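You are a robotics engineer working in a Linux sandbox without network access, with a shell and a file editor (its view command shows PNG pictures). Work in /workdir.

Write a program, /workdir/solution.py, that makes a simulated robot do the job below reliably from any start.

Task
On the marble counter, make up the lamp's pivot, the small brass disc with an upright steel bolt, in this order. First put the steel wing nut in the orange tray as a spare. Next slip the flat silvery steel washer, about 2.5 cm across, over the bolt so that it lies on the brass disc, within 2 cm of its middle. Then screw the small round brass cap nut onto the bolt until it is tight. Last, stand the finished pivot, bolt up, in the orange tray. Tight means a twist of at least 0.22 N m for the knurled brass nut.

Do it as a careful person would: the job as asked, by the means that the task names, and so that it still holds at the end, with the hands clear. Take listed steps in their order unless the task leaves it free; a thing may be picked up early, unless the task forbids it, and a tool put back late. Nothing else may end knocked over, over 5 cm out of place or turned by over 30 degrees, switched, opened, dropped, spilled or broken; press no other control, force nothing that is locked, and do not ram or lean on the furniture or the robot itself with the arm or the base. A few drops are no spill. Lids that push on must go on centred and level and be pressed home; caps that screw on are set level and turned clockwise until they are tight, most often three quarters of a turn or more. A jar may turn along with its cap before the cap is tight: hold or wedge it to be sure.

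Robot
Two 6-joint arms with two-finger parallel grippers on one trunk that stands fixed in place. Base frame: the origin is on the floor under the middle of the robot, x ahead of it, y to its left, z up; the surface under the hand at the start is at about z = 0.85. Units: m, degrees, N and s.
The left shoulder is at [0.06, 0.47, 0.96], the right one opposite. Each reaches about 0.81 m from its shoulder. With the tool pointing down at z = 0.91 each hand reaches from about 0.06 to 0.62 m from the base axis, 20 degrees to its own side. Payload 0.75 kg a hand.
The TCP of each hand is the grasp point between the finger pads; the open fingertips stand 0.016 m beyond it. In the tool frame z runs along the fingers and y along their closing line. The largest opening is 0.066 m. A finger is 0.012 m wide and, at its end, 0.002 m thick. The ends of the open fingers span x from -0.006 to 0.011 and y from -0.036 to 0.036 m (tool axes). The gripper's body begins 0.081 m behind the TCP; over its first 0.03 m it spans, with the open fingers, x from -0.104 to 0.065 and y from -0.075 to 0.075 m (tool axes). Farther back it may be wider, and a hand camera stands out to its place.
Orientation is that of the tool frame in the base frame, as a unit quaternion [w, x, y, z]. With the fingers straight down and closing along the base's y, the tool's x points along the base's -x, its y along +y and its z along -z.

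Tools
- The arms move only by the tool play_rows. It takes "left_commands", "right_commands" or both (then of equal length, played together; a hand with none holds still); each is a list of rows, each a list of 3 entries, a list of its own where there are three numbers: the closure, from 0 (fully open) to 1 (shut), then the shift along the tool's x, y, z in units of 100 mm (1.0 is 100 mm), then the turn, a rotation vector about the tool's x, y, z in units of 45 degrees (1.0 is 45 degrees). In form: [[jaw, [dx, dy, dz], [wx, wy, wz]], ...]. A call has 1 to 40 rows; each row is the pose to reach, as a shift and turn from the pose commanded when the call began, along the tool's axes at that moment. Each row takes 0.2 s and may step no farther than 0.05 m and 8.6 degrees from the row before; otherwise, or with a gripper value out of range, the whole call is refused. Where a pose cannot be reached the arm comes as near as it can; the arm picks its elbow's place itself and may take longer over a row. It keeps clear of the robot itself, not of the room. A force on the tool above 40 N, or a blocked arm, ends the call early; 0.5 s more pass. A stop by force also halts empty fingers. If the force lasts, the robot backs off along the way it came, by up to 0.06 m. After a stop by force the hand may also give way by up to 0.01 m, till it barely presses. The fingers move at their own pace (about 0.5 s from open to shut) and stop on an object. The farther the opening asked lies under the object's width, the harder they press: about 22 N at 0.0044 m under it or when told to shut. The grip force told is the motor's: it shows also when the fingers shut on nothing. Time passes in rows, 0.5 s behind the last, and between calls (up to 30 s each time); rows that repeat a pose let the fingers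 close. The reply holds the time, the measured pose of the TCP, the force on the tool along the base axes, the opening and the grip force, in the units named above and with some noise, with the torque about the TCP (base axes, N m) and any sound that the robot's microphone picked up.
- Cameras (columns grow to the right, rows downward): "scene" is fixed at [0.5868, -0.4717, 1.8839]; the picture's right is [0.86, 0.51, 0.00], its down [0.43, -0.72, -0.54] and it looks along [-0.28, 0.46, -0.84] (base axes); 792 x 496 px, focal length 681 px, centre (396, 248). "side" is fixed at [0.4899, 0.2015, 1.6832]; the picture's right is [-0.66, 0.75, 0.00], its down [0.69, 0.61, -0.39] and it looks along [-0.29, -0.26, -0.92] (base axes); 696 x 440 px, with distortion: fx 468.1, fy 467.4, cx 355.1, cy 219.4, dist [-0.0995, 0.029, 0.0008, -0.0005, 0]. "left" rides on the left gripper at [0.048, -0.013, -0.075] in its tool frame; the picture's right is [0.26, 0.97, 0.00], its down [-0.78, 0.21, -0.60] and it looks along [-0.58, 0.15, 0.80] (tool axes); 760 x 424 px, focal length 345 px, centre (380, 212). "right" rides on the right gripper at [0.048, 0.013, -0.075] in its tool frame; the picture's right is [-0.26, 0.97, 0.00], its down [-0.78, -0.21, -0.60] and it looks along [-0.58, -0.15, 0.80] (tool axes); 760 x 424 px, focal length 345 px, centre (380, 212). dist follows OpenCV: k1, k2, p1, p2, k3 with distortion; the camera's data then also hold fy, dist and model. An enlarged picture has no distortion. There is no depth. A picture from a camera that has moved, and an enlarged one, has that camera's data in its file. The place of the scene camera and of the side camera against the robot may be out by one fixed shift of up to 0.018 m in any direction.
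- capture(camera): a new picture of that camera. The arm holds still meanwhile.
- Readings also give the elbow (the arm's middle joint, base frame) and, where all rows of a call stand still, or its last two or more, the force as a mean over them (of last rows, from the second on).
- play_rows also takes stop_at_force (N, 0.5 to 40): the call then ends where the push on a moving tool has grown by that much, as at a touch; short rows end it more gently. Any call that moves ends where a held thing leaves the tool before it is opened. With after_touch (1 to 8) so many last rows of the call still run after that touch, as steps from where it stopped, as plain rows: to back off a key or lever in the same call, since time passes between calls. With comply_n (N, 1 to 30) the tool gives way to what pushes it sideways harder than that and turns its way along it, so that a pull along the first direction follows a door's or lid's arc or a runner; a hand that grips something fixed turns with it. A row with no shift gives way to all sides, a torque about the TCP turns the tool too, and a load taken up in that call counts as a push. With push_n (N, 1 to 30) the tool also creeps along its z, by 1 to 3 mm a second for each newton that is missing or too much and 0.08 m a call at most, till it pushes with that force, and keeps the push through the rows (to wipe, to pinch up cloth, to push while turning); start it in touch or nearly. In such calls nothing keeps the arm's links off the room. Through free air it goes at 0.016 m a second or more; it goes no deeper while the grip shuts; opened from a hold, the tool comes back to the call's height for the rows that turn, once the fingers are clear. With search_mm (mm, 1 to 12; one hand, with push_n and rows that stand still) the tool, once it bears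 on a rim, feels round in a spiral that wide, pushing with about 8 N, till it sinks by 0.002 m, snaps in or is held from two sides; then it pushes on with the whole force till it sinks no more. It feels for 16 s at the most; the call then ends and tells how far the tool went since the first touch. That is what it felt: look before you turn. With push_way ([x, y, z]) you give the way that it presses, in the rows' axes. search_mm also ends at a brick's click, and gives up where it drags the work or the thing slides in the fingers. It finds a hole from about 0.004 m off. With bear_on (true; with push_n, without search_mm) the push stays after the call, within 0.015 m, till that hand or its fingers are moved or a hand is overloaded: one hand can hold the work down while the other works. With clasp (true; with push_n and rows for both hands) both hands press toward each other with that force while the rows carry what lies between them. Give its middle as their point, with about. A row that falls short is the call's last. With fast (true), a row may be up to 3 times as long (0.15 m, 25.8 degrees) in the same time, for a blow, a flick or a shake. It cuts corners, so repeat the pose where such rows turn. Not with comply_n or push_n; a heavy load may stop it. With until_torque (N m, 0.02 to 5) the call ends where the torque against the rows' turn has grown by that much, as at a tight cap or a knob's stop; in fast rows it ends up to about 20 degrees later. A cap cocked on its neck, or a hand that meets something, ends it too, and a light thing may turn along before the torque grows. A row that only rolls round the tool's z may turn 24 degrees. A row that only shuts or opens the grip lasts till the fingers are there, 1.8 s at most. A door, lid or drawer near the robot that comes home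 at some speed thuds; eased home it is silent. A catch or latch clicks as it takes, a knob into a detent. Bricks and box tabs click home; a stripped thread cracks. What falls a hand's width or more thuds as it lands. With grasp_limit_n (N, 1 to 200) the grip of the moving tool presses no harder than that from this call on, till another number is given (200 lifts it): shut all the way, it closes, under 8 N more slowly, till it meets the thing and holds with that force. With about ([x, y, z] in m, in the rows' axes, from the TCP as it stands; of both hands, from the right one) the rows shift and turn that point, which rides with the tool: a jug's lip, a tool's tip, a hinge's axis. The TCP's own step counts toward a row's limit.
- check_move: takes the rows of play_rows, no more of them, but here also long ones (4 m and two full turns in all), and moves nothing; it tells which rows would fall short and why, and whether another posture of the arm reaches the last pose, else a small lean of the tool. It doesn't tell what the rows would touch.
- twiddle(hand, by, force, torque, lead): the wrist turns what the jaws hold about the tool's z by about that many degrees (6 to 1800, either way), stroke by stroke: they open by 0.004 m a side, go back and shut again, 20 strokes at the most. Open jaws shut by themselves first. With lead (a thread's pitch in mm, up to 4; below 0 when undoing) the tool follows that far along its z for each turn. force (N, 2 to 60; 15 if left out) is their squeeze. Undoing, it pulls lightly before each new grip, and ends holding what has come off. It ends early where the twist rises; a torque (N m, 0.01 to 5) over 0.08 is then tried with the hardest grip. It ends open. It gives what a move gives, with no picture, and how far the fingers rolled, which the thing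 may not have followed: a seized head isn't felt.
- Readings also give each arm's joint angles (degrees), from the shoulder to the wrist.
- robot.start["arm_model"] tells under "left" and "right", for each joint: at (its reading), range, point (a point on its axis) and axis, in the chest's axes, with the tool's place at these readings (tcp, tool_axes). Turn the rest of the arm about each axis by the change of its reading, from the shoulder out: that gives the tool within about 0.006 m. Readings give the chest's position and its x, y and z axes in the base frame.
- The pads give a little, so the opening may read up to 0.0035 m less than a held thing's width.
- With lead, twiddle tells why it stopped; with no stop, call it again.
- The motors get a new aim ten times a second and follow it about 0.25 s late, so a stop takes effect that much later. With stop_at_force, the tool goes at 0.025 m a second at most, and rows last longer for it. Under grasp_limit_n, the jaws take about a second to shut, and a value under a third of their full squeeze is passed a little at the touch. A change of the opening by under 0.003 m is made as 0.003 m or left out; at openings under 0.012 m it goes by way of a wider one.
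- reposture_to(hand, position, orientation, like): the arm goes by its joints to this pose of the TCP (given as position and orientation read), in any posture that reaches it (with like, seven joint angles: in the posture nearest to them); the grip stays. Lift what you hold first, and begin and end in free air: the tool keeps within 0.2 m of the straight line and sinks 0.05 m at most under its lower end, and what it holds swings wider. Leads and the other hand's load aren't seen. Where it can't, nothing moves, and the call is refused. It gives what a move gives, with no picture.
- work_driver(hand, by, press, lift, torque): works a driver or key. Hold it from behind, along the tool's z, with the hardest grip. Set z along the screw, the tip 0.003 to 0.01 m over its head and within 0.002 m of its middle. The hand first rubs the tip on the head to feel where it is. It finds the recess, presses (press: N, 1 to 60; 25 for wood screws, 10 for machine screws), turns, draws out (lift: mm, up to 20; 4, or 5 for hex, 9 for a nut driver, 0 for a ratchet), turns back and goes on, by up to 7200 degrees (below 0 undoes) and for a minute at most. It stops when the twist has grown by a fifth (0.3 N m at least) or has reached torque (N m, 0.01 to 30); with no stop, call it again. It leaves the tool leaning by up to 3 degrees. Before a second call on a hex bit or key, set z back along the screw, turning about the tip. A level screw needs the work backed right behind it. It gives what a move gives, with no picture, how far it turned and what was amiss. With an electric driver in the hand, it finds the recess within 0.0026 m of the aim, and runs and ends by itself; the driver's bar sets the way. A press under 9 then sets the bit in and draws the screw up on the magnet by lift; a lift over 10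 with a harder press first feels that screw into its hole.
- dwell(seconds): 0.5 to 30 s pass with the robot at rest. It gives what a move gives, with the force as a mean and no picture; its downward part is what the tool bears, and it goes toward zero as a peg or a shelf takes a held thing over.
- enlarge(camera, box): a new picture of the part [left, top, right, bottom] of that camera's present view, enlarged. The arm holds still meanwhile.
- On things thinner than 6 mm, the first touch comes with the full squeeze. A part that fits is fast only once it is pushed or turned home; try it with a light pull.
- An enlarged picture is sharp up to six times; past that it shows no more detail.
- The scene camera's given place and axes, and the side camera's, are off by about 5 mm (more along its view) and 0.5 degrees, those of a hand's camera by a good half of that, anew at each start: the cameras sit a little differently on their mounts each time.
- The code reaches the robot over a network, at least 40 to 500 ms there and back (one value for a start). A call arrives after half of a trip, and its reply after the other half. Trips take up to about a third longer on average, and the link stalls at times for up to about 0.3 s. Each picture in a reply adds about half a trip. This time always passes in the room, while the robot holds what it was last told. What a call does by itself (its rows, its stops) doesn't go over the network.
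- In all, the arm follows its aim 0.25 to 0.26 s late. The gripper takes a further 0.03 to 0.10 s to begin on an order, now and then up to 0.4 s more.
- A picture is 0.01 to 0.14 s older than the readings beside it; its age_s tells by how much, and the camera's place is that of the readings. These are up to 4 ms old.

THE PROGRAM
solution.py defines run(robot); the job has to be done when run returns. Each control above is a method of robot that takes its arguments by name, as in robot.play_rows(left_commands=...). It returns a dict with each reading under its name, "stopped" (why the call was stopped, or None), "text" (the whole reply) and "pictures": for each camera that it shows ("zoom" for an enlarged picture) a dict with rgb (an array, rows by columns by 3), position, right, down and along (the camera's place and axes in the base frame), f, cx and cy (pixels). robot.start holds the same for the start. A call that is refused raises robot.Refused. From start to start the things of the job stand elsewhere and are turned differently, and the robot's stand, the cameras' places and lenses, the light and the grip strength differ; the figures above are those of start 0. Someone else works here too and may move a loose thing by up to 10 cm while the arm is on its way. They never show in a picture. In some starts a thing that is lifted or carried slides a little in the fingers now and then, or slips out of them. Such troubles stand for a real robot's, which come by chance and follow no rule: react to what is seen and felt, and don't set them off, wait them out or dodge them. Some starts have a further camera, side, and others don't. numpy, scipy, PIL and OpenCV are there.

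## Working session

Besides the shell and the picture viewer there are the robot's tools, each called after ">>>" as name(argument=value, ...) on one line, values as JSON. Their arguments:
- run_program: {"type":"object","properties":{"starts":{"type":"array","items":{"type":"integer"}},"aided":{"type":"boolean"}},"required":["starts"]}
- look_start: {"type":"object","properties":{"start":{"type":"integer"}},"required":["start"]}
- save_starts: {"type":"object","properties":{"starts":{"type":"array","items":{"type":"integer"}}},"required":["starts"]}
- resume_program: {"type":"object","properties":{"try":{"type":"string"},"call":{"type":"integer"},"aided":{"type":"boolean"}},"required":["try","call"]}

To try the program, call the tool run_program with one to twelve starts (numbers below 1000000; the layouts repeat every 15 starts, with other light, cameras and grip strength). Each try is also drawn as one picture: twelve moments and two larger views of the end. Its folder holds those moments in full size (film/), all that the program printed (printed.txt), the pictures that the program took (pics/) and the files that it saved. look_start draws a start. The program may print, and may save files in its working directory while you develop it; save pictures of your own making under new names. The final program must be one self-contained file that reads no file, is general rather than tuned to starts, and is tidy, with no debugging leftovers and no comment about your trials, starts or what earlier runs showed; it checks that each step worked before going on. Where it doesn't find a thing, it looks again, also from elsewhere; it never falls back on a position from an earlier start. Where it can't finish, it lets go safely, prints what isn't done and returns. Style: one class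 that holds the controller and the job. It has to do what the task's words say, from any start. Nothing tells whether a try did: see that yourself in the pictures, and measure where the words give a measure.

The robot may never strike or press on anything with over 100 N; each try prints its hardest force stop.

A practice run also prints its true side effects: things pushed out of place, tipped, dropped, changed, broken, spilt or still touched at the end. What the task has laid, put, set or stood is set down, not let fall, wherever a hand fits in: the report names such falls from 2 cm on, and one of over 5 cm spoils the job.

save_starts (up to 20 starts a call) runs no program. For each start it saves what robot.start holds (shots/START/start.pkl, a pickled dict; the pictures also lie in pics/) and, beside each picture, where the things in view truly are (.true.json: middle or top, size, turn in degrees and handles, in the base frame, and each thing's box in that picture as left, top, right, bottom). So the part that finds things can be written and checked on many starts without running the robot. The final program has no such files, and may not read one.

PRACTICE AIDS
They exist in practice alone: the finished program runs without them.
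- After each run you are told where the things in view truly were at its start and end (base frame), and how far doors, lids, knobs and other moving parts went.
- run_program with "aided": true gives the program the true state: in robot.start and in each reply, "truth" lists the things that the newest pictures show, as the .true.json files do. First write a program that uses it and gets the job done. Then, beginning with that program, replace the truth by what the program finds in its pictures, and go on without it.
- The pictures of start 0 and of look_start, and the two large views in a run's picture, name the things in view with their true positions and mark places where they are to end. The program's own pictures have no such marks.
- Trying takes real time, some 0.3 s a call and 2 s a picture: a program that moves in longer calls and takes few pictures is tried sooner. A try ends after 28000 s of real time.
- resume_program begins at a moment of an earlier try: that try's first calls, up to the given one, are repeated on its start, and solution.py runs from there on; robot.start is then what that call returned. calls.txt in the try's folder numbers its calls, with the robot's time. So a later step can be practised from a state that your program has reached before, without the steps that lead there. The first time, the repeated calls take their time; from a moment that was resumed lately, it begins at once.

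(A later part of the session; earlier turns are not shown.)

```bash
cd /workdir && cat src/30_arm.py src/x_lib.py src/x_exp.py src/90_debug.py
```

```text
class PivotJob:
    """Controls both arms and does the job. Poses are in the counter frame unless called read."""

    def __init__(self, robot):
        self.robot = robot
        self.state = robot.start
        self.first_pictures = robot.start["pictures"]
        self.aim = {hand: self.read(hand) for hand in HANDS}
        self.jaw = dict.fromkeys(HANDS, 0.0)
        self.error = {hand: pose(position=(0, 0, -0.85)) for hand in HANDS}
        self.read_mount, self.mount = {}, {}
        self.marble = None
        self.things = {}

    # ------------------------------------------------------------ the arms

    def call(self, tool, **arguments):
        reply = getattr(self.robot, tool)(**arguments)
        if "left_position" in reply:
            self.state = reply
        return reply

    def read(self, hand):
        w, x, y, z = self.state[hand + "_orientation"]
        return pose(Rotation.from_quat([x, y, z, w]).as_matrix(), self.state[hand + "_position"])

    def corrected(self, hand, read):
        error = self.error[hand]
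        return pose(error[:3, :3] @ read[:3, :3], read[:3, 3] + error[:3, 3])

    def as_read(self, hand, frame):
        error = self.error[hand]
        return pose(error[:3, :3].T @ frame[:3, :3], frame[:3, 3] - error[:3, 3])

    def where(self, hand):
        return self.corrected(hand, self.read(hand))

    def tips(self, hand):
        return carry(self.where(hand), TIP)

    def width(self, hand):
        return self.state[hand + "_width"]

    def play(self, hand, aims, **options):
        """Send read poses as rows; return the last reply."""
        for first in range(0, len(aims), 40):
            batch = aims[first:first + 40]
            steps = [np.linalg.inv(self.aim[hand]) @ aim for aim in batch]
            rows = [[self.jaw[hand], (step[:3, 3] * 10).tolist(), (turn_of(step[:3, :3]) / 45).tolist()]
                    for step in steps]
            reply = self.call("play_rows", **{hand + "_commands": rows}, **options)
            self.aim[hand] = batch[-1]
            if reply["stopped"] or "out of reach" in reply["text"]:
                self.aim[hand] = self.read(hand)
                break
        return reply

    def glide(self, hand, goal, stride=0.03):
        """Go straight to about a pose; the soft joints leave the tool some millimetres off."""
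        for _ in range(3):
            aims = path(self.aim[hand], self.as_read(hand, goal), stride)
            if not self.play(hand, aims + aims[-1:] * 2)["stopped"]:
                return True
            stride /= 2
        return False

    def nudge(self, hand, shift, spin=(0, 0, 0), stride=0.01):
        """Move the aim on from where it is, so that the joints' lag is kept."""
        aims = path(self.aim[hand], nudged(self.aim[hand], np.r_[shift, spin]), stride)
        return self.play(hand, aims + aims[-1:])

    def miss(self, hand, goal):
        """The shift of the fingertips and the turn that are still lacking."""
        now = self.where(hand)
        return carry(goal, TIP) - carry(now, TIP), turn_of(goal[:3, :3] @ now[:3, :3].T)

    def settle(self, hand, goal, across=0.6 * MM, height=2 * MM, tries=10):
        """Work the tool onto a pose against the joints' friction; tell whether it got there."""
        for attempt in range(tries + 1):
            shift, spin = self.miss(hand, goal)
            if np.linalg.norm(shift[:2]) < across and abs(shift[2]) < height and np.linalg.norm(spin) < 0.8:
                return True
            if attempt < tries:
                self.nudge(hand, shift - np.clip(0.3 * shift, -2 * MM, 2 * MM), spin - np.clip(0.5 * spin, -0.4, 0.4))
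        return False

    def set_opening(self, hand, opening):
        self.jaw[hand] = float(np.clip(1 - opening / OPENING, 0, 1))
        self.play(hand, [self.aim[hand]] * 2)

    # ------------------------------------------------------------ looking

    def hand_view(self, hand, picture):
        read = camera_pose(picture) @ np.linalg.inv(self.read_mount[hand])
        return dict(view_of(picture, self.corrected(hand, read) @ self.mount[hand]), hand=hand, read=read)

    def learn_error(self, view):
        """Take the gap between a located view and its readings as that hand's present error."""
        hand, read = view["hand"], view["read"]
        true = view["T"] @ np.linalg.inv(self.mount[hand])
        self.error[hand] = pose(true[:3, :3] @ read[:3, :3].T, true[:3, 3] - read[:3, 3])

    def capture(self, hand):
        self.call("dwell", seconds=0.5)
        picture = self.call("capture", camera=hand)["pictures"][hand]
        self.read_mount[hand] = np.linalg.inv(self.read(hand)) @ camera_pose(picture)
        return self.hand_view(hand, picture)

    def enlarge(self, camera, middle, zoom):
        rows, columns = self.first_pictures[camera]["rgb"].shape[:2]
        half = np.array([columns, rows]) / 2 / zoom
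        middle = np.clip(middle, half, [columns, rows] - half)
        box = [int(round(value)) for value in np.r_[middle - half, middle + half]]
        return self.call("enlarge", camera=camera, box=box)["pictures"]["zoom"]

    def look(self, hand):
        """A picture from a hand, which also tells where that hand truly is."""
        view = self.capture(hand)
        view["located"] = locate_camera(view, self.marble)
        if view["located"]:
            self.learn_error(view)
        return view

    def close_up(self, view, point, span):
        """An enlarged view of what lies within span around a point of a hand's present view."""
        depth = (point - view["T"][:3, 3]) @ view["T"][:3, 2]
        zoom = np.clip(view["rgb"].shape[0] * depth / (view["K"][0, 0] * span), 1.2, 6)
        return self.hand_view(view["hand"], self.enlarge(view["hand"], project(view, point), zoom))

    def find_mount(self, hand):
        """Measure how the camera sits against the fingertips; tell how clearly they showed."""
        wide = self.first_pictures[hand]
        picture = self.enlarge(hand, [wide["cx"], wide["cy"] - 0.16 * wide["f"]], 2.0)
        read_mount = np.linalg.inv(self.read(hand)) @ camera_pose(picture)
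        mount, clear = mount_by_fingers(view_of(picture, read_mount), self.width(hand))
        return clear, read_mount, mount

    def survey(self):
        """Photograph the counter from both hands, map the marble and return the located views."""
        stations = [("right", 0.29, -0.16, 0), ("left", 0.29, 0.03, -15), ("left", 0.29, 0.12, -5),
                    ("left", 0.29, 0.22, 0), ("right", 0.29, -0.04, 15)]
        shots, mounts = [], {hand: [] for hand in HANDS}
        for hand, x, y, yaw in stations:
            self.glide(hand, pose(pointing(yaw, -8), (x, y, 0.18)))
            mounts[hand].append(self.find_mount(hand))
            wide = self.call("capture", camera=hand)["pictures"][hand]
            tiles = [self.enlarge(hand, [wide["cx"], wide["cy"] * row], 2.0) for row in (0.5, 1.3)]
            shots.append((hand, wide, tiles))
        for hand in HANDS:
            _, self.read_mount[hand], self.mount[hand] = max(mounts[hand], key=lambda each: each[0])
        wides = tie_together([dict(self.hand_view(hand, wide), tiles=tiles) for hand, wide, tiles in shots])
        self.marble = mosaic(wides)
        views = []
        for wide in wides:
            self.learn_error(wide)
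            views += [self.hand_view(wide["hand"], tile) for tile in wide["tiles"]]
        views = [view for view in views if locate_camera(view, self.marble)]
        for name in RADIUS:
            self.things[name] = spot(name, views, lambda place: self.vacant(place, name))
        scale = true_scale(views, self.things)
        middle = np.array([0.33, 0.05, 0.0])
        for frame in [view["T"] for view in wides + views] + [f for f in self.things.values() if f is not None]:
            frame[:3, 3] = middle + scale * (frame[:3, 3] - middle)
        self.marble = mosaic(wides + views)
        for wide in wides:
            self.learn_error(wide)
        return wides + views

    def vacant(self, place, name):
        """Whether no other known thing stands at that place."""
        return all(np.linalg.norm((place - frame[:3, 3])[:2]) > RADIUS[other]
                   for other, frame in self.things.items() if other != name and frame is not None)

def snap(j, P, cam='scene', k=6):
    pic = j.first_pictures[cam]
    v = view_of(pic, camera_pose(pic)); j.enlarge(cam, project(v, np.array(P) + [0, 0, .85]), k)
def st(j, h, tag):
    s = j.state; T = j.where(h)
    print('%d %-10s' % (len(_LOG) - 1, tag), 'tips', (j.tips(h) * 1000).round(1), 'z-axis', np.degrees(T[:2, 2]).round(1), 'lag', ((j.aim[h] - j.read(h))[:3, 3] * 1000).round(1), 'F', s[h + '_wrist_force'], 'M', s[h + '_wrist_torque'], 'w', s[h + '_width'], s[h + '_grip_force'], 'j6', s[h + '_joint angles'][6])
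def see(j, h, name, slack=.003):
    v = j.look(h); F = j.things[name]
    c = j.close_up(v, F[:3, 3] + [0, 0, .005], RADIUS[name] * 2 + .03)
    G, q, seen = refit(name, [c], F, slack); print('   see', name, v['located'], (G - F)[:2, 3] * 1000, round(q, 2), round(seen, 2), 'err', (j.error[h][:3, 3] + [0, 0, .85]) * 1000, turn_of(j.error[h][:3, :3]))
    if q > 0.4: j.things[name] = G
    return c
def descend(j, h, P, R, zs, name=None):
    for z in zs:
        if name: P = j.things[name][:3, 3]
        j.settle(h, tips_at([P[0], P[1], z], R), tries=6); st(j, h, 'z%d' % (z * 1000))
def pick(j, h, name, R, z, opening):
    j.jaw[h] = 1 - opening / OPENING
    j.glide(h, tips_at(j.things[name][:3, 3] + [0, 0, .09], R)); see(j, h, name)
    j.glide(h, tips_at(j.things[name][:3, 3] + [0, 0, .035], R)); see(j, h, name)
    descend(j, h, None, R, [.02, max(z, .005)], name); see(j, h, name)
    if z <= 0:
        for i in range(5):
            d, _ = j.miss(h, tips_at(j.things[name][:3, 3], R)); j.nudge(h, [d[0] * .5, d[1] * .5, -.0025]); st(j, h, 'touch')
        see(j, h, name); st(j, h, 'touched')
    snap(j, j.tips(h))
    j.set_opening(h, 0); st(j, h, 'closed'); see(j, h, name); st(j, h, 'closed')
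    return np.linalg.inv(j.where(h)) @ j.things[name]

def load(robot, f):
    j = PivotJob(robot); j.__dict__.update(pickle.load(open(f, 'rb'))); return j
def tr(j):
    a, b = truth(j, 'knurled'), truth(j, 'pivot')
    if a and b: print('        nut', a['centre'], a['foot_top_z'], a['tilt'], a['yaw'], 'pivot', b['centre'], b['tilt'], b['yaw'], 'rel', (a['yaw'] - b['yaw']) % 360, 'twist %.3f' % -(j.read('left')[:3, 2] @ j.state['left_wrist_torque']))

def mean_twist(j, h, n=4):
    r = []
    for i in range(n):
        j.call('dwell', seconds=.5); r.append(-(j.read(h)[:3, 2] @ j.state[h + '_wrist_torque']))
    print('      mean twist', np.round(r, 2), 'lag deg %.2f' % turn_of(j.read(h)[:3, :3].T @ j.aim[h][:3, :3])[2])


def held(j, h, hold, spread):
    v = j.look(h); W = j.where(h) @ hold; c = j.close_up(v, W[:3, 3], .1)
    G, q, s = fit([c], SHAPES['pivot'], W, spread, j.where(h)[:3, :3]); hold = np.linalg.inv(j.where(h)) @ G
    print('held', v['located'], hold[:3, 3] * 1000, round(q, 2), round(s, 2)); return hold
def run(robot):
    j = load(robot, '/workdir/st7.pkl'); h = 'left'; j.jaw[h] = 1 - .045 / OPENING; j.things['pivot'][:2, 3] = [.399, .194]
    C = np.array([.37, .15, .055]); hd = heading(C - j.arms['right'][0]); u = turn([0, 0, hd])[:, 0]
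    R = pointing(hd - 90 + 15)
    P = j.things['pivot'][:3, 3]
    j.glide(h, tips_at(P + [0, 0, .095], R))
    see(j, h, 'pivot', .006)
    descend(j, h, None, R, [.056], 'pivot'); see(j, h, 'pivot'); descend(j, h, None, R, [.046], 'pivot')
    j.set_opening(h, 0); st(j, h, 'closed'); tr(j)
    hold = np.linalg.inv(j.where(h)) @ j.things['pivot']; print(hold[:3, 3] * 1000)
    j.glide(h, shifted(j.where(h), [0, 0, .04])); hold = held(j, h, hold, [.003] * 3); tr(j)
    F = pose(turn(42 * np.cross(UP, u)), C)
    G = F @ np.linalg.inv(hold); j.glide(h, shifted(G, [0, 0, .015])); hold = held(j, h, hold, [.006] * 3); tr(j)
    j.settle(h, G, .002, .003); hold = held(j, h, hold, [.003] * 3); st(j, h, 'leaned'); tr(j); print(j.state['left_joint angles'])
    g = 'right'; RH = pointing(hd, 47)
    D = j.where(h) @ hold
    def goal(back, below): return tips_at(carry(D, [0, 0, .002]) - back * RH[:, 2] + below * RH[:, 0], RH)
    j.glide(g, goal(.1, 0)); print(j.look(g)['located']); st(j, g, 'far')
    j.glide(g, goal(.055, .026)); print(j.look(g)['located']); st(j, g, 'near'); print(j.state['right_joint angles'])
    for back, below in ((.02, .026), (-.03, .026), (-.03, .02), (-.03, 0), (-.018, 0)):
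        j.settle(g, goal(back, below), .0012, .002, 5); v = j.look(g); st(j, g, 'b%d' % (back * 1000))
        c = j.close_up(v, D[:3, 3], .07); D2, q, s = fit([c], SHAPES['pivot'], D, [.004] * 3); print('  from right', v['located'], RH.T @ (D2 - D)[:3, 3] * 1000, q, s, 'in tool', carry(np.linalg.inv(j.where(g)), D2[:3, 3]) * 1000)
        if q > .45: D = D2
    hold = held(j, h, hold, [.003] * 3)
    snap(j, C, k=4); snap(j, C, 'side', 3)
    j.set_opening(g, 0); st(j, g, 'closed'); tr(j); held(j, h, hold, [.005] * 3); j.look(g)
    for i in range(9):
        A = j.aim[h]; j.play(h, [A @ pose(turn([0, 0, a])) for a in (2.5, 5)]); st(j, h, 'turn'); tr(j); print('     right w', j.width(g), j.state['right_wrist_torque'])
    held(j, h, hold, [.005] * 3); j.look(g)
    j.set_opening(g, OPENING); [j.settle(g, goal(*p), .0015, .003, 4) for p in ((-.03, 0), (-.03, .026), (.05, .026))]; hold = held(j, h, hold, [.006] * 3); tr(j)
    j.glide(g, tips_at([0.3, -0.25, 0.18], pointing(0)))
    j.glide(h, tips_at(C + [0, 0, .045], pointing(hd - 90 - 30))); st(j, h, 'upright'); tr(j)


import pickle, time as _time, traceback
np.set_printoptions(precision=2, suppress=True, linewidth=220)
_LOG = []
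def _strip(o):
    return dict(o, pictures={c: {k: v for k, v in p.items() if k != 'rgb'} for c, p in o['pictures'].items()})
_call = PivotJob.call
def _logged(self, tool, **k):
    if not _LOG: _LOG.append(('start', {}, _strip(self.robot.start)))
    o = _call(self, tool, **k); _LOG.append((tool, k, _strip(o)))
    extra = [l for l in o['text'].split('\n') if not l.startswith(('clock', 'left_', 'right_', 'chest', 'left joints', 'right joints', 'taken', 'stops so far')) and 'times; it has' not in l]
    if extra: print('   [%d %s]' % (len(_LOG) - 1, tool), ' | '.join(extra)[:400])
    return o
PivotJob.call = _logged
def truth(job, name):
    for t in job.state.get('truth', []):
        if name in t['name'] and 'centre' in t: return {k: v for k, v in t.items() if k not in ('name', 'size', 'box')}
_run = run
def run(robot):
    import io, contextlib
    buf = io.StringIO(); t0 = _time.time()
    with contextlib.redirect_stdout(buf):
        try: _run(robot)
        except Exception: print(traceback.format_exc())
    open('out.txt', 'w').write(buf.getvalue() + 'real time %.0f\n' % (_time.time() - t0))
    pickle.dump(_LOG, open('log.pkl', 'wb'))
```

```bash
cd /workdir && cat src/x_exp_old.py sh.py lay.py mont.py replay.py st7.py; ls runs; ls runs/015_start3; nproc; free -g
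```

```text
def load(robot, f):
    j = PivotJob(robot); j.__dict__.update(pickle.load(open(f, 'rb'))); return j
def tr(j):
    a, b = truth(j, 'knurled'), truth(j, 'pivot')
    if a and b: print('        nut', a['centre'], a['foot_top_z'], a['tilt'], a['yaw'], 'pivot', b['centre'], b['tilt'], b['yaw'], 'rel', (a['yaw'] - b['yaw']) % 360, 'twist %.3f' % -(j.read('left')[:3, 2] @ j.state['left_wrist_torque']))

def mean_twist(j, h, n=4):
    r = []
    for i in range(n):
        j.call('dwell', seconds=.5); r.append(-(j.read(h)[:3, 2] @ j.state[h + '_wrist_torque']))
    print('      mean twist', np.round(r, 2), 'lag deg %.2f' % turn_of(j.read(h)[:3, :3].T @ j.aim[h][:3, :3])[2])
def run(robot):
    j = load(robot, '/workdir/st7.pkl'); h = 'left'; j.jaw[h] = 1 - .045 / OPENING; j.things['pivot'][:2, 3] = [.398, .188]
    for stroke, pushes in enumerate([(.012, .004, .004, .004), (.02, .004, .004)]):
        R = pointing(0)
        P = j.things['pivot'][:3, 3]
        j.glide(h, tips_at(P + [0, 0, .095], R))
        see(j, h, 'pivot', .006); st(j, h, 'above')
        descend(j, h, None, R, [.068, .056], 'pivot'); see(j, h, 'pivot'); descend(j, h, None, R, [.046], 'pivot')
        j.set_opening(h, 0); st(j, h, 'closed'); tr(j)
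        c = carry(np.linalg.inv(j.where(h)), j.things['pivot'][:3, 3] + [0, 0, .06])
        rot = lambda a: pose(position=c) @ pose(turn([0, 0, a])) @ pose(position=-c)
        for p in pushes:
            j.nudge(h, [0, 0, -p]); st(j, h, 'push'); tr(j)
            A = j.aim[h]
            j.play(h, [A @ rot(a) for a in (3, 6, 9, 12, 12)]); st(j, h, 'turn'); tr(j); mean_twist(j, h, 3)
        j.nudge(h, [0, 0, sum(pushes) - .004]); j.set_opening(h, .045); j.glide(h, shifted(j.where(h), [0, 0, .08]))
import re,sys
L=open(sys.argv[1]+'/out.txt').read().split('\n')
out=[]
for l in L:
    if l.startswith('        nut'): out[-1]+=' |'+re.sub(r'\s+',' ',l)
    else: out.append(re.sub(r'\s+',' ',re.sub(r' M \[.*?\]| err.*','',l)))
for i,l in enumerate(out[-int(sys.argv[2]):]):
    print(l.replace('tips','').replace('z-axis',''))
import pickle,json,glob,sys
import numpy as np
def truth(s):
    T={}
    for f in glob.glob(f'shots/{s}/pics/*.true.json'):
        for t in json.load(open(f))['things']:
            if 'centre' in t:
                T.setdefault((t['name'],tuple(t['centre'])),t)
    return list(T.values())
if __name__=='__main__':
  for s in map(int,sys.argv[1:]):
    d=pickle.load(open(f'shots/{s}/start.pkl','rb'))
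    print('==',s,list(d['pictures']),d['left_position'],d['right_position'],d['chest position'],'scene',d['pictures']['scene']['position'],d['pictures']['scene']['f'],d['pictures']['scene']['rgb'].shape,d['pictures']['left']['f'],d['pictures']['left']['rgb'].shape, 'dist' in d['pictures']['left'], 'dist' in d['pictures']['scene'])
    for t in sorted(truth(s),key=lambda t:t['name']):
        if t['name'] in('wing nut','orange sponge dish','washer','brass pivot disc','knurled brass nut'):
            print('   ',t['name'],t['centre'],t['size'],t['yaw'],t['tilt'],t['foot_top_z'])
import cv2,sys,numpy as np
def mont(files,out,cols=2,w=760,labels=None):
    ims=[]
    for i,f in enumerate(files):
        im=cv2.imread(f) if isinstance(f,str) else f
        im=cv2.resize(im,(w,int(im.shape[0]*w/im.shape[1])),interpolation=cv2.INTER_AREA).copy()
        lab=labels[i] if labels else (f.split('/')[-1] if isinstance(f,str) else str(i))
        cv2.putText(im,lab,(3,14),0,0.5,(0,160,0),2); ims.append(im)
    h=max(i.shape[0] for i in ims)
    ims=[np.pad(i,((0,h-i.shape[0]),(0,0),(0,0))) for i in ims]
    while len(ims)%cols: ims.append(ims[0]*0)
    cv2.imwrite(out,np.vstack([np.hstack(ims[i:i+cols]) for i in range(0,len(ims),cols)]))
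if __name__=='__main__': mont(sys.argv[4:],sys.argv[1],int(sys.argv[2]),int(sys.argv[3]))
import pickle,glob,cv2,json,numpy as np
class Replay:
    class Refused(Exception): pass
    def __init__(s,d):
        s.L=pickle.load(open(d+'/log.pkl','rb')); s.i=0
        F=sorted(glob.glob(d+'/pics/*.png'),key=lambda f:int(f.split('/')[-1].split('_')[0])); s.files={}
        F=[f for f in F if not f.split('/')[-1].startswith('000')]
        for i,(n,k,o) in enumerate(s.L):
            for c in o['pictures']: s.files[i,c]=d+'/pics/000_%s.png'%c if i==0 else F.pop(0)
        s.start=s.get(0)
    def get(s,i):
        o=s.L[i][2]
        return dict(o,pictures={c:dict(p,rgb=cv2.imread(s.files[i,c])[:,:,::-1].copy()) for c,p in o['pictures'].items()})
    def __getattr__(s,n):
        def f(**k):
            s.i+=1; assert s.L[s.i][0]==n,(s.i,n,s.L[s.i][0]); return s.get(s.i)
        return f
from replay import *
exec(open('src/10_geometry.py').read()+open('src/20_things.py').read()+open('src/30_arm.py').read())
r=Replay('runs/007_start3'); j=PivotJob(r); j.survey()
d={k:v for k,v in j.__dict__.items() if k not in('robot','state','aim')}
d['error']['left']=pose(turn([3.41,-.24,-2.1]),[.0005,.0047,-.8506])
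pickle.dump(d,open('st7.pkl','wb'))
print(r.start['arm_model']['left'])
002_start3
003_start3
003_start9
004_start3
005_start3
006_start0
006_start10
006_start13
006_start2
006_start4
006_start7
007_start3
008_start3
009_start3
010_start3
011_start0
012_start0
013_start3
014_start3
015_start3
calls.txt
film
film.png
log.pkl
out.txt
pics
printed.txt
solution.py
2
               total        used        free      shared  buff/cache   available
Mem:               3           0           3           0           0           3
Swap:              0           0           0
```

View /workdir/start0/pics/000_scene.png

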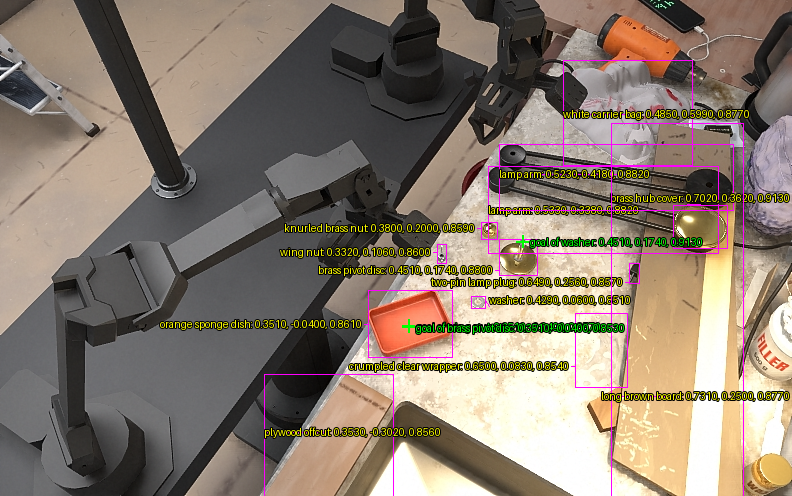

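```bash
cd /workdir && cat runs/015_start3/out.txt | cut -c1-260 | head -90
```

```text
   see pivot True [-1.43  0.85] 0.72 0.82 err [-0.11  5.42 -0.88] [ 3.44 -0.34 -2.09]
10 z56        tips [397.  195.8  55.3] z-axis [-0.2  0. ] lag [ -4.5   1.5 -15.8] F [-8.0, 8.1, -1.5] M [-0.31, -0.33, 0.02] w 0.0451 0.0 j6 27.7
   see pivot True [0.04 0.25] 0.72 0.98 err [-0.26  5.39 -0.85] [ 3.39 -0.39 -2.51]
15 z46        tips [397.4 194.6  47.6] z-axis [0.1 0.2] lag [ -5.2   2.8 -19.2] F [1.3, 0.3, 6.1] M [0.21, 0.42, 0.0] w 0.0451 0.0 j6 27.9
16 closed     tips [397.4 194.6  47.3] z-axis [0.1 0.2] lag [ -5.2   2.8 -18.9] F [3.4, -1.6, 8.2] M [0.33, 0.4, -0.03] w 0.0266 25.1 j6 27.9
        nut [0.399, 0.192, 0.908] [0.899, 0.918] 0 102.0 pivot [0.399, 0.192, 0.88] 0 46.0 rel 56.0 twist -0.006
[ 2.72  0.34 63.35]
held True [ 2.5   0.22 63.02] 0.83 0.78
        nut [0.4, 0.193, 0.947] [0.938, 0.957] 0 102.0 pivot [0.4, 0.193, 0.919] 0 47.0 rel 55.0 twist -0.027
held True [ 2.57  0.82 63.42] 0.84 0.78
        nut [0.385, 0.18, 0.973] [0.953, 0.993] 43 108.0 pivot [0.377, 0.162, 0.952] 43 38.0 rel 70.0 twist -0.008
held True [ 2.63 -0.07 63.92] 0.84 0.78
29 leaned     tips [381.8 177.6  90.9] z-axis [-17.3 -34.6] lag [ -0.5   0.6 -16.7] F [-6.2, 2.4, 1.5] M [-0.09, 0.33, -0.24] w 0.0266 25.6 j6 -5.2
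        nut [0.387, 0.183, 0.949] [0.928, 0.969] 43 110.0 pivot [0.379, 0.165, 0.928] 43 41.0 rel 69.0 twist 0.019
[21.9, 18.0, 0.0, 97.3, 47.5, 72.9, -5.2]
True
32 far        tips [333.   81.1 120.1] z-axis [19.  36.8] lag [0.5 4.2 2.5] F [-8.2, -15.7, -0.7] M [-0.42, 0.08, 0.01] w 0.0659 0.1 j6 3.7
True
35 near       tips [339.3  95.8  73.5] z-axis [18.7 37.1] lag [2.3 2.2 1.6] F [-6.0, -10.6, 1.8] M [-0.45, 0.13, 0.02] w 0.0659 0.1 j6 3.2
[63.9, 29.6, 0.0, 83.4, -2.4, 20.1, 3.2]
39 b20        tips [353.  122.4  52.8] z-axis [18.8 37.3] lag [1.9 0.5 1.1] F [-8.3, -18.5, -0.1] M [0.35, -0.17, 0.01] w 0.0659 0.1 j6 3.4
  from right True [-0.92 -0.87  1.82] 0.8679508052320501 0.85 in tool [-20.64  -2.09  37.63]
45 b-30       tips [371.4 155.   16.1] z-axis [18.7 37.5] lag [2.8 1.5 2.4] F [-9.9, -18.7, 2.2] M [-0.28, 0.07, 0.01] w 0.0659 0.1 j6 2.0
  from right True [ 0.66  0.09 -0.2 ] 0.844757051564904 0.6166666666666667 in tool [-21.21  -0.05 -14.82]
49 b-30       tips [372.9 157.5  21. ] z-axis [18.8 37.7] lag [2.4 1.3 1.1] F [-11.3, -21.9, 0.9] M [0.32, -0.22, 0.02] w 0.0659 0.0 j6 1.9
  from right True [ 0.28 -0.09  0.39] 0.8391699962695295 0.65 in tool [-15.55   0.07 -13.18]
54 b-30       tips [379.7 170.1  34.2] z-axis [18.8 37.4] lag [0.3 1.9 2.1] F [-12.7, -24.8, 0.0] M [0.34, -0.2, 0.03] w 0.0659 0.0 j6 2.0
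  from right True [-0.06  0.01  0.5 ] 0.8702311270871897 0.48333333333333334 in tool [  3.98   0.39 -14.21]
62 b-18       tips [375.8 162.6  44.4] z-axis [18.6 37.5] lag [ 2.1  0.8 27.5] F [13.5, 26.2, -3.6] M [-0.34, 0.26, 0.0] w 0.0659 0.1 j6 1.5
  from right True [0.15 0.49 0.56] 0.8155807275643344 0.5333333333333333 in tool [ 5.83  0.87 -0.46]
held True [ 2.74  0.04 62.48] 0.84 0.62
69 closed     tips [375.8 162.2  45.4] z-axis [18.6 37.6] lag [ 2.1  1.2 26.5] F [4.6, 10.2, 0.6] M [0.1, -0.13, 0.04] w 0.064 25.0 j6 1.5
        nut [0.389, 0.183, 0.946] [0.926, 0.966] 42 110.0 pivot [0.38, 0.165, 0.925] 42 40.0 rel 70.0 twist -0.045
held True [ 2.43 -0.08 62.02] 0.79 0.63
75 turn       tips [383.5 177.6  88.4] z-axis [-17.2 -34.6] lag [ -2.3   0.7 -14.5] F [-1.5, 0.3, 0.8] M [0.16, 0.25, 0.04] w 0.027 25.0 j6 -8.8
        nut [0.389, 0.183, 0.946] [0.926, 0.966] 43 110.0 pivot [0.38, 0.165, 0.925] 43 40.0 rel 70.0 twist 0.234
     right w 0.064 [-0.25, -0.14, -0.15]
76 turn       tips [383.4 177.7  88.4] z-axis [-17.4 -34.6] lag [ -2.2   0.8 -14.6] F [-0.7, 0.3, 2.3] M [0.13, 0.18, 0.0] w 0.027 25.3 j6 -13.9
        nut [0.389, 0.183, 0.946] [0.926, 0.966] 43 110.0 pivot [0.38, 0.165, 0.925] 43 40.0 rel 70.0 twist 0.153
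     right w 0.064 [-0.23, -0.07, -0.1]
77 turn       tips [383.5 177.6  88.1] z-axis [-17.3 -34.6] lag [ -2.2   1.1 -14.5] F [-4.8, 1.5, 0.8] M [0.03, 0.01, 0.13] w 0.0266 24.8 j6 -19.2
        nut [0.389, 0.183, 0.946] [0.926, 0.966] 43 110.0 pivot [0.38, 0.165, 0.925] 43 40.0 rel 70.0 twist 0.107
     right w 0.064 [-0.18, -0.08, -0.04]
78 turn       tips [383.5 177.4  88.1] z-axis [-17.2 -34.7] lag [ -2.1   1.4 -14.6] F [3.1, -1.1, 2.4] M [-0.03, 0.13, -0.01] w 0.0263 24.6 j6 -24.2
        nut [0.389, 0.183, 0.946] [0.926, 0.966] 43 110.0 pivot [0.38, 0.165, 0.925] 43 40.0 rel 70.0 twist 0.069
     right w 0.064 [-0.13, -0.08, -0.01]
79 turn       tips [383.6 177.4  88. ] z-axis [-17.3 -34.6] lag [ -2.1   1.5 -14.7] F [-6.2, 1.1, 0.1] M [0.1, -0.03, 0.36] w 0.0263 25.2 j6 -28.6
        nut [0.389, 0.183, 0.946] [0.926, 0.966] 44 110.0 pivot [0.381, 0.165, 0.925] 44 40.0 rel 70.0 twist 0.263
     right w 0.064 [-0.22, -0.08, -0.18]
80 turn       tips [383.5 177.5  88.1] z-axis [-17.4 -34.7] lag [ -1.9   1.6 -14.9] F [0.2, -0.3, 1.8] M [0.2, 0.14, 0.33] w 0.0263 25.3 j6 -33.3
        nut [0.389, 0.183, 0.946] [0.926, 0.966] 44 108.0 pivot [0.381, 0.165, 0.925] 44 40.0 rel 68.0 twist 0.379
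     right w 0.064 [-0.2, -0.14, -0.25]
81 turn       tips [383.6 177.5  88.1] z-axis [-17.3 -34.7] lag [ -1.8   1.7 -15.1] F [4.2, -2.2, 4.5] M [0.11, 0.44, -0.03] w 0.0263 25.1 j6 -38.4
        nut [0.39, 0.183, 0.946] [0.926, 0.966] 44 106.0 pivot [0.381, 0.165, 0.925] 44 40.0 rel 66.0 twist 0.295
     right w 0.064 [-0.09, -0.15, -0.17]
82 turn       tips [383.7 177.7  87.7] z-axis [-17.4 -34.7] lag [ -1.8   1.6 -14.9] F [-6.1, 1.1, 2.0] M [0.08, 0.02, 0.28] w 0.0266 24.9 j6 -43.8
        nut [0.39, 0.183, 0.946] [0.926, 0.966] 44 106.0 pivot [0.381, 0.165, 0.925] 44 40.0 rel 66.0 twist 0.233
     right w 0.064 [-0.15, -0.06, -0.14]
83 turn       tips [383.8 177.7  87.7] z-axis [-17.4 -34.6] lag [ -1.7   1.7 -15. ] F [-12.6, 3.5, -0.5] M [-0.09, -0.17, 0.47] w 0.0266 25.1 j6 -48.9
        nut [0.39, 0.183, 0.946] [0.926, 0.966] 44 106.0 pivot [0.382, 0.165, 0.925] 44 40.0 rel 66.0 twist 0.198
     right w 0.064 [-0.19, -0.07, -0.11]
held True [ 0.92 -0.92 62.05] 0.76 0.62
held True [ 1.15 -0.29 63.59] 0.78 0.8
        nut [0.391, 0.184, 0.945] [0.925, 0.965] 43 105.0 pivot [0.382, 0.166, 0.924] 43 39.0 rel 66.0 twist 0.038
103 upright    tips [371.2 150.3 114.7] z-axis [ 1.7 -1.3] lag [ -0.7  -0.7 -14.8] F [-12.5, 13.1, -7.4] M [-0.4, -0.23, -0.01] w 0.0266 24.9 j6 -8.6
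        nut [0.381, 0.15, 0.981] [0.971, 0.991] 2 98.0 pivot [0.382, 0.15, 0.952] 2 47.0 rel 51.0 twist -0.016
real time 268
```

```bash
cd /workdir && sed -n '/^def run(robot)/,/^import pickle/p' runs/007_start3/solution.py | head -70; python3 sh.py runs/007_start3 400 | cut -c1-210 | head -85
```

```text
def run(robot):
    j = PivotJob(robot); j.survey(); h = 'left'
    j.glide('right', tips_at([0.3, -0.25, 0.18], pointing(0)))
    R = pointing(-45)
    hold = pick(j, h, 'washer', R, 0, .04); print('hold', hold[:3, 3] * 1000)
    j.glide(h, shifted(j.where(h), [0, 0, .09])); st(j, h, 'up'); print(truth(j, 'washer'))
    j.glide(h, tips_at(j.things['pivot'][:3, 3] + [0, 0, .085], R)); see(j, h, 'pivot')
    for z in (.072, .064):
        v = j.look(h); W = j.where(h) @ hold; c = j.close_up(v, W[:3, 3], .05)
        G, q, s = fit([c], SHAPES['washer'], W, [.001, .0005, .001, 3, 6], W[:3, :3] @ hold[:3, :3].T); hold = np.linalg.inv(c['T'] @ np.linalg.inv(j.mount[h])) @ G
        print('held', hold[:3, 3] * 1000, np.degrees(G[:2, 2]), q, s, truth(j, 'washer'))
        B, q, s = fit([c], SHAPES['bolt end'], j.things['pivot'], [.002, .002]); print('bolt', (B - j.things['pivot'])[:2, 3] * 1000, q, s)
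        P = j.things['pivot'][:3, 3] - R @ (hold[:3, 3] - TIP)
        descend(j, h, P, R, [z])
    v = j.look(h); j.close_up(v, j.tips(h), .05); print('goal', P * 1000)
    for i in range(14):
        d, _ = j.miss(h, tips_at(P, R)); j.nudge(h, [d[0] * .6, d[1] * .6, -.004]); st(j, h, 'thread')
        if i in (3, 13): snap(j, j.tips(h)); print(truth(j, 'washer'), truth(j, 'pivot'))
    j.set_opening(h, .036); j.glide(h, shifted(j.where(h), [0, 0, .09])); see(j, h, 'pivot'); print(truth(j, 'washer'), truth(j, 'pivot')); snap(j, P)
    R = pointing(30)
    hold = pick(j, h, 'cap nut', R, .003, .045); print('hold', hold[:3, 3] * 1000)
    j.glide(h, shifted(j.where(h), [0, 0, .09])); st(j, h, 'up'); print(truth(j, 'knurled'))
    j.glide(h, tips_at(j.things['pivot'][:3, 3] + [0, 0, .095], R)); see(j, h, 'pivot')
    P = j.things['pivot'][:3, 3] - R @ (hold[:3, 3] - TIP); print('goal', P * 1000)
    descend(j, h, P, R, [.075]); j.look(h); descend(j, h, P, R, [.067]); snap(j, j.tips(h))
    for i in range(7):
        d, _ = j.miss(h, tips_at(P, R)); j.nudge(h, [d[0] * .6, d[1] * .6, -.0025]); st(j, h, 'seat'); print(truth(j, 'knurled'))
    snap(j, j.tips(h))
    for i in range(14):
        A = j.aim[h]; c = np.r_[hold[:2, 3], 0]
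        rot = lambda a: pose(position=c) @ pose(turn([0, 0, a])) @ pose(position=-c)
        j.play(h, [A @ rot(a) for a in (5, 10, 15, 15)]); st(j, h, 'turn'); print(truth(j, 'knurled'), truth(j, 'pivot'))
    snap(j, j.tips(h)); j.look(h)
    o = j.call('twiddle', hand=h, by=720, force=20, torque=0.3, lead=1.5); st(j, h, 'twid'); print(truth(j, 'knurled'), truth(j, 'pivot'))
    j.aim[h] = j.read(h)
    j.set_opening(h, .045); j.glide(h, shifted(j.where(h), [0, 0, .09])); snap(j, P + [0, 0, .03])


import pickle, time as _time, traceback
def run(robot):
    import io, contextlib
    buf = io.StringIO(); t0 = _time.time()
    with contextlib.redirect_stdout(buf):
        try: _run(robot)
        except Exception: print(traceback.format_exc())
    open('out.txt', 'w').write(buf.getvalue() + 'real time %.0f\n' % (_time.time() - t0))
    pickle.dump(_LOG, open('log.pkl', 'wb'))
 see washer True [0.08 0.17] 0.93 1.0
 see washer True [ 0.04 -0.04] 0.93 1.0
38 z20  [365.7 44.2 19.3]  [-0. 0.2] lag [ 1. -0.6 -1. ] F [-12.1, 16.2, -0.6] w 0.04 0.1 j6 9.7
41 z5  [366.1 44.5 3.4]  [0.1 0.1] lag [-0.3 1.4 -2.8] F [3.8, -5.2, 5.2] w 0.04 0.1 j6 9.8
 see washer True [0. 0.] 0.82 1.0
45 touch  [366. 44.3 1.2]  [-0. -0.2] lag [-0.1 1.3 -3.4] F [1.3, -2.4, 4.6] w 0.04 0.1 j6 9.8
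46 touch  [366.6 43.7 0.5]  [ 0. -0.3] lag [-0.7 1.8 -5.2] F [3.0, -5.4, 6.4] w 0.04 0.7 j6 9.8
47 touch  [366.8 43.7 0.4]  [ 0.1 -0.5] lag [-1.1 2.1 -7.6] F [6.7, -9.8, 12.9] w 0.04 0.0 j6 9.8
48 touch  [366.8 43.7 0.4]  [ 0.2 -0.5] lag [ -1.4 2.4 -10.1] F [6.6, -9.5, 15.9] w 0.04 0.0 j6 9.8
49 touch  [366.9 43.7 0.5]  [ 0.4 -0.7] lag [ -1.8 2.6 -12.7] F [6.3, -10.8, 17.7] w 0.04 0.1 j6 9.8
 see washer True [ 0.04 -0.08] 0.83 1.0
52 touched  [366.5 44. 0.6]  [ 0.4 -0.7] lag [ -1.8 2.5 -12.7] F [6.1, -9.3, 16.6] w 0.04 0.0 j6 9.8
54 closed  [370.4 47. 0.4]  [ 0.7 -0.6] lag [ -5.6 -0.5 -12.5] F [-4.3, 8.2, 10.8] w 0.0226 25.0 j6 9.4
 see washer True [3.5 2.96] 0.49 0.92
57 closed  [370.5 47.1 0.5]  [ 0.7 -0.5] lag [ -5.6 -0.5 -12.5] F [-3.9, 7.1, 11.5] w 0.0226 25.2 j6 9.4
hold [ 3.37 -0.55 16.5 ]
58 up  [371.1 46.8 71. ]  [-0.6 1.4] lag [-1. 0.9 19.6] F [6.4, -7.2, -4.6] w 0.0226 25.4 j6 10.1
{'centre': [0.372, 0.046, 0.922], 'yaw': -88.0, 'tilt': 2, 'foot_top_z': [0.92, 0.924]}
 see pivot True [-0.25 -0.04] 0.8 0.9
held [ 3.72 0.09 15.46] [ 2.8 -2.42] 0.8421687513759835 0.85 {'centre': [0.405, 0.171, 0.925], 'yaw': -88.0, 'tilt': 3, 'foot_top_z': [0.923, 0.928]}
bolt [0.22 0. ] 0.6462456918001436 1.0
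67 z72  [407.1 171.5 71.2]  [-0.3 0.1] lag [ 0.3 1. 11.5] F [14.9, -13.5, 0.1] w 0.0226 25.4 j6 -3.8
held [ 3.39 0.16 16.12] [ 1.2 -0.91] 0.8583782437836983 0.8416666666666667 {'centre': [0.408, 0.17, 0.922], 'yaw': -89.0, 'tilt': 1, 'foot_top_z': [0.92, 0.923]}
bolt [0.17 0. ] 0.4295037607262229 1.0
72 z64  [406.4 171.9 64.7]  [ 0.1 -0.2] lag [0.2 0.9 9.3] F [12.7, -11.7, 1.4] w 0.0226 25.0 j6 -3.9
goal [406.51 171.76 0.12]
76 thread  [406.6 172.2 62.8]  [ 0.2 -0.3] lag [0.3 0.4 7.2] F [10.7, -9.4, 1.5] w 0.0226 24.9 j6 -3.9
77 thread  [406.8 172.1 60.9]  [ 0.4 -0.4] lag [0. 0.2 5.1] F [9.9, -7.6, 2.2] w 0.0226 24.5 j6 -3.9
78 thread  [407.2 171.9 58.4]  [ 0.7 -0.7] lag [-0.5 0.1 3.6] F [8.2, -6.4, 3.5] w 0.0226 25.2 j6 -3.9
79 thread  [407.7 171.6 57.4]  [ 0.8 -0.7] lag [-1.4 0.3 0.6] F [6.4, -6.1, 4.2] w 0.0226 25.1 j6 -3.9
{'centre': [0.409, 0.17, 0.908], 'yaw': -89.0, 'tilt': 1, 'foot_top_z': [0.906, 0.909]} {'centre': [0.408, 0.17, 0.88], 'yaw': -119.0, 'tilt': 0, 'foot_top_z': [0.85, 0.91]}
81 thread  [406.6 172.2 53.2]  [ 0.8 -0.9] lag [-1. -0.3 0.7] F [6.6, -4.7, 3.6] w 0.0226 25.3 j6 -3.9
82 thread  [406.9 171.9 51.9]  [ 1.1 -0.9] lag [-1.3 -0.2 -2. ] F [6.1, -3.8, 4.7] w 0.0226 25.1 j6 -3.9
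83 thread  [407. 171.4 50. ]  [ 1.4 -1.1] lag [-1.5 0.1 -4.1] F [4.6, -1.8, 5.8] w 0.0226 25.1 j6 -3.9
84 thread  [406.6 171.7 47.2]  [ 1.4 -1.3] lag [-1.4 0. -5.3] F [2.6, -2.1, 5.3] w 0.0226 24.9 j6 -3.9
85 thread  [407. 171.2 44.1]  [ 1.4 -1.3] lag [-1.9 0.6 -6.2] F [3.1, -1.8, 5.7] w 0.0226 24.4 j6 -3.9
86 thread  [406.7 171.3 39.8]  [ 1.4 -1.3] lag [-1.9 0.8 -5.9] F [1.9, -1.7, 5.8] w 0.0226 25.4 j6 -3.9
87 thread  [406.8 171.5 35.8]  [ 1.5 -1.3] lag [-2.1 0.9 -5.9] F [1.9, -1.6, 6.8] w 0.0226 25.1 j6 -3.9
88 thread  [405.7 172.1 31.5]  [ 1.6 -1.2] lag [-1.2 0.5 -5.6] F [2.4, -1.2, 5.8] w 0.0226 24.7 j6 -3.9
89 thread  [406. 172.1 27.1]  [ 1.5 -1.2] lag [-1. 0.3 -5.2] F [3.2, -3.3, 5.5] w 0.0226 24.9 j6 -4.0
90 thread  [406. 171.9 24.2]  [ 1.6 -1.2] lag [-0.8 0.3 -6.3] F [1.8, -1.8, 6.3] w 0.0226 25.3 j6 -4.0
{'centre': [0.407, 0.17, 0.875], 'yaw': -89.0, 'tilt': 1, 'foot_top_z': [0.873, 0.876]} {'centre': [0.408, 0.17, 0.88], 'yaw': -119.0, 'tilt': 0, 'foot_top_z': [0.85, 0.91]}
 see pivot True [ 0.04 -0.08] 0.87 1.0
{'centre': [0.407, 0.17, 0.856], 'yaw': -89.0, 'tilt': 0, 'foot_top_z': [0.855, 0.858]} {'centre': [0.408, 0.17, 0.88], 'yaw': -119.0, 'tilt': 0, 'foot_top_z': [0.85, 0.91]}
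 see cap nut True [ 0.12 -0.67] 0.59 1.0
 see cap nut True [-0.62 0.04] 0.58 1.0
107 z20  [327.3 201. 20.4]  [ 0. -0.2] lag [-1.8 1. -5.1] F [1.3, -2.9, 5.4] w 0.0455 0.0 j6 75.0
113 z5  [326.6 201.5 2.9]  [-0.2 0.3] lag [ 0.7 -2. 0.6] F [-1.5, 1.7, 2.3] w 0.0455 0.0 j6 75.0
 see cap nut True [0.62 0.71] 0.55 1.0
118 closed  [326.7 200.3 2.8]  [-0.2 -0.1] lag [ 0.5 -1.2 0.6] F [-1.1, -0.5, 1.0] w 0.027 25.0 j6 74.9
 see cap nut True [ 0.25 -0.33] 0.57 0.68
121 closed  [326.5 200.2 2.9]  [-0.2 -0.2] lag [ 0.5 -1.1 0.6] F [-0.7, 0.1, 0.7] w 0.027 25.2 j6 74.9
hold [ 0.97 0.43 18.91]
122 up  [325.5 201.5 83.5]  [-1.6 0.9] lag [ 0.6 -1. 9.5] F [-1.1, -0.7, -9.3] w 0.0263 24.7 j6 75.6
{'centre': [0.33, 0.201, 0.94], 'yaw': -76.0, 'tilt': 1, 'foot_top_z': [0.93, 0.95]}
 see pivot True [0.08 0.17] 0.74 0.92
goal [404.96 171.09 2.91]
130 z75  [404.7 171.3 74.1]  [ 0.1 -0.1] lag [-1.6 -1.2 -4.5] F [-3.1, 2.8, 1.1] w 0.0263 24.9 j6 71.2
137 z67  [405.1 171.2 65.7]  [-0.1 0.1] lag [-0. 0.5 -1.9] F [-2.7, 0.1, 0.5] w 0.0263 24.8 j6 71.0
139 seat  [405.3 171. 65.4]  [-0.1 0. ] lag [-0.3 0.6 -4.1] F [3.3, -4.3, 4.8] w 0.0263 25.2 j6 71.0
{'centre': [0.408, 0.17, 0.922], 'yaw': -77.0, 'tilt': 0, 'foot_top_z': [0.912, 0.932]}
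140 seat  [404.9 171.2 63. ]  [-0.1 0. ] lag [-0.1 0.4 -4.2] F [4.0, -4.1, 4.8] w 0.0263 25.0 j6 71.0
{'centre': [0.408, 0.17, 0.919], 'yaw': -77.0, 'tilt': 0, 'foot_top_z': [0.91, 0.929]}
141 seat  [405.1 171.1 61. ]  [-0.1 0. ] lag [-0.2 0.4 -4.7] F [-2.4, 3.0, 4.4] w 0.0263 25.3 j6 71.2
{'centre': [0.408, 0.17, 0.918], 'yaw': -77.0, 'tilt': 0, 'foot_top_z': [0.908, 0.927]}
142 seat  [405.5 170.8 60.7]  [ 0. -0.1] lag [-0.7 0.7 -6.9] F [2.7, -1.5, 10.9] w 0.0263 25.4 j6 71.2
{'centre': [0.408, 0.17, 0.917], 'yaw': -77.0, 'tilt': 0, 'foot_top_z': [0.908, 0.927]}
143 seat  [405.8 170.5 60.5]  [ 0.2 -0.2] lag [-1.3 1.2 -9.2] F [7.8, -5.4, 16.6] w 0.0263 25.0 j6 71.2
{'centre': [0.408, 0.169, 0.917], 'yaw': -77.0, 'tilt': 0, 'foot_top_z': [0.908, 0.927]}
144 seat  [406. 170.3 60.3]  [ 0.3 -0.3] lag [ -1.9 1.6 -11.5] F [6.4, -5.2, 18.4] w 0.0263 24.6 j6 71.2
{'centre': [0.408, 0.169, 0.917], 'yaw': -76.0, 'tilt': 0, 'foot_top_z': [0.908, 0.927]}
145 seat  [406.1 170.5 59.3]  [ 0.6 -0.5] lag [ -2.6 1.9 -13. ] F [8.1, -5.3, 18.5] w 0.0263 25.4 j6 71.2
{'centre': [0.408, 0.169, 0.917], 'yaw': -76.0, 'tilt': 0, 'foot_top_z': [0.908, 0.927]}
147 turn  [406.3 170.5 58.5]  [ 1. -0.8] lag [ -3. 2.2 -12.2] F [5.6, -3.6, 14.7] w 0.0263 24.7 j6 56.7
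{'centre': [0.409, 0.169, 0.917], 'yaw': -90.0, 'tilt': 0, 'foot_top_z': [0.908, 0.927]} {'centre': [0.409, 0.169, 0.88], 'yaw': -119.0, 'tilt': 0, 'foot_top_z': [0.85, 0.91]}
148 turn  [406.1 170.8 58.4]  [ 1. -0.8] lag [ -2.9 2.3 -12.1] F [3.3, -4.2, 13.7] w 0.0263 24.2 j6 41.7
{'centre': [0.409, 0.169, 0.917], 'yaw': -105.0, 'tilt': 0, 'foot_top_z': [0.908, 0.927]} {'centre': [0.409, 0.169, 0.88], 'yaw': -119.0, 'tilt': 0, 'foot_top_z': [0.85, 0.91]}
149 turn  [406.1 171. 58.7]  [ 1. -0.8] lag [ -3. 2.6 -12.4] F [9.8, -9.3, 16.5] w 0.0263 24.9 j6 26.5
{'centre': [0.408, 0.169, 0.917], 'yaw': -120.0, 'tilt': 0, 'foot_top_z': [0.908, 0.927]} {'centre': [0.408, 0.169, 0.88], 'yaw': -119.0, 'tilt': 0, 'foot_top_z': [0.85, 0.91]}
150 turn  [405.9 171.3 58.6]  [ 1. -0.9] lag [ -2.7 2.8 -12.3] F [4.3, -5.8, 13.1] w 0.0263 24.8 j6 11.4
{'centre': [0.408, 0.169, 0.917], 'yaw': -135.0, 'tilt': 0, 'foot_top_z': [0.908, 0.927]} {'centre': [0.408, 0.169, 0.88], 'yaw': -119.0, 'tilt': 0, 'foot_top_z': [0.85, 0.91]}
151 turn  [405.7 171.3 58.4]  [ 1. -0.9] lag [ -2.3 3.2 -12.1] F [0.4, -1.5, 11.1] w 0.0263 25.4 j6 -2.9
{'centre': [0.408, 0.17, 0.917], 'yaw': -149.0, 'tilt': 0, 'foot_top_z': [0.908, 0.927]} {'centre': [0.408, 0.17, 0.88], 'yaw': -119.0, 'tilt': 0, 'foot_top_z': [0.85, 0.91]}
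152 turn  [405.7 171.5 58.3]  [ 0.8 -0.9] lag [ -2.1 3.4 -12. ] F [0.9, -1.0, 11.4] w 0.0263 24.9 j6 -18.1
{'centre': [0.408, 0.17, 0.917], 'yaw': -164.0, 'tilt': 0, 'foot_top_z': [0.908, 0.927]} {'centre': [0.408, 0.17, 0.88], 'yaw': -119.0, 'tilt': 0, 'foot_top_z': [0.85, 0.91]}
```

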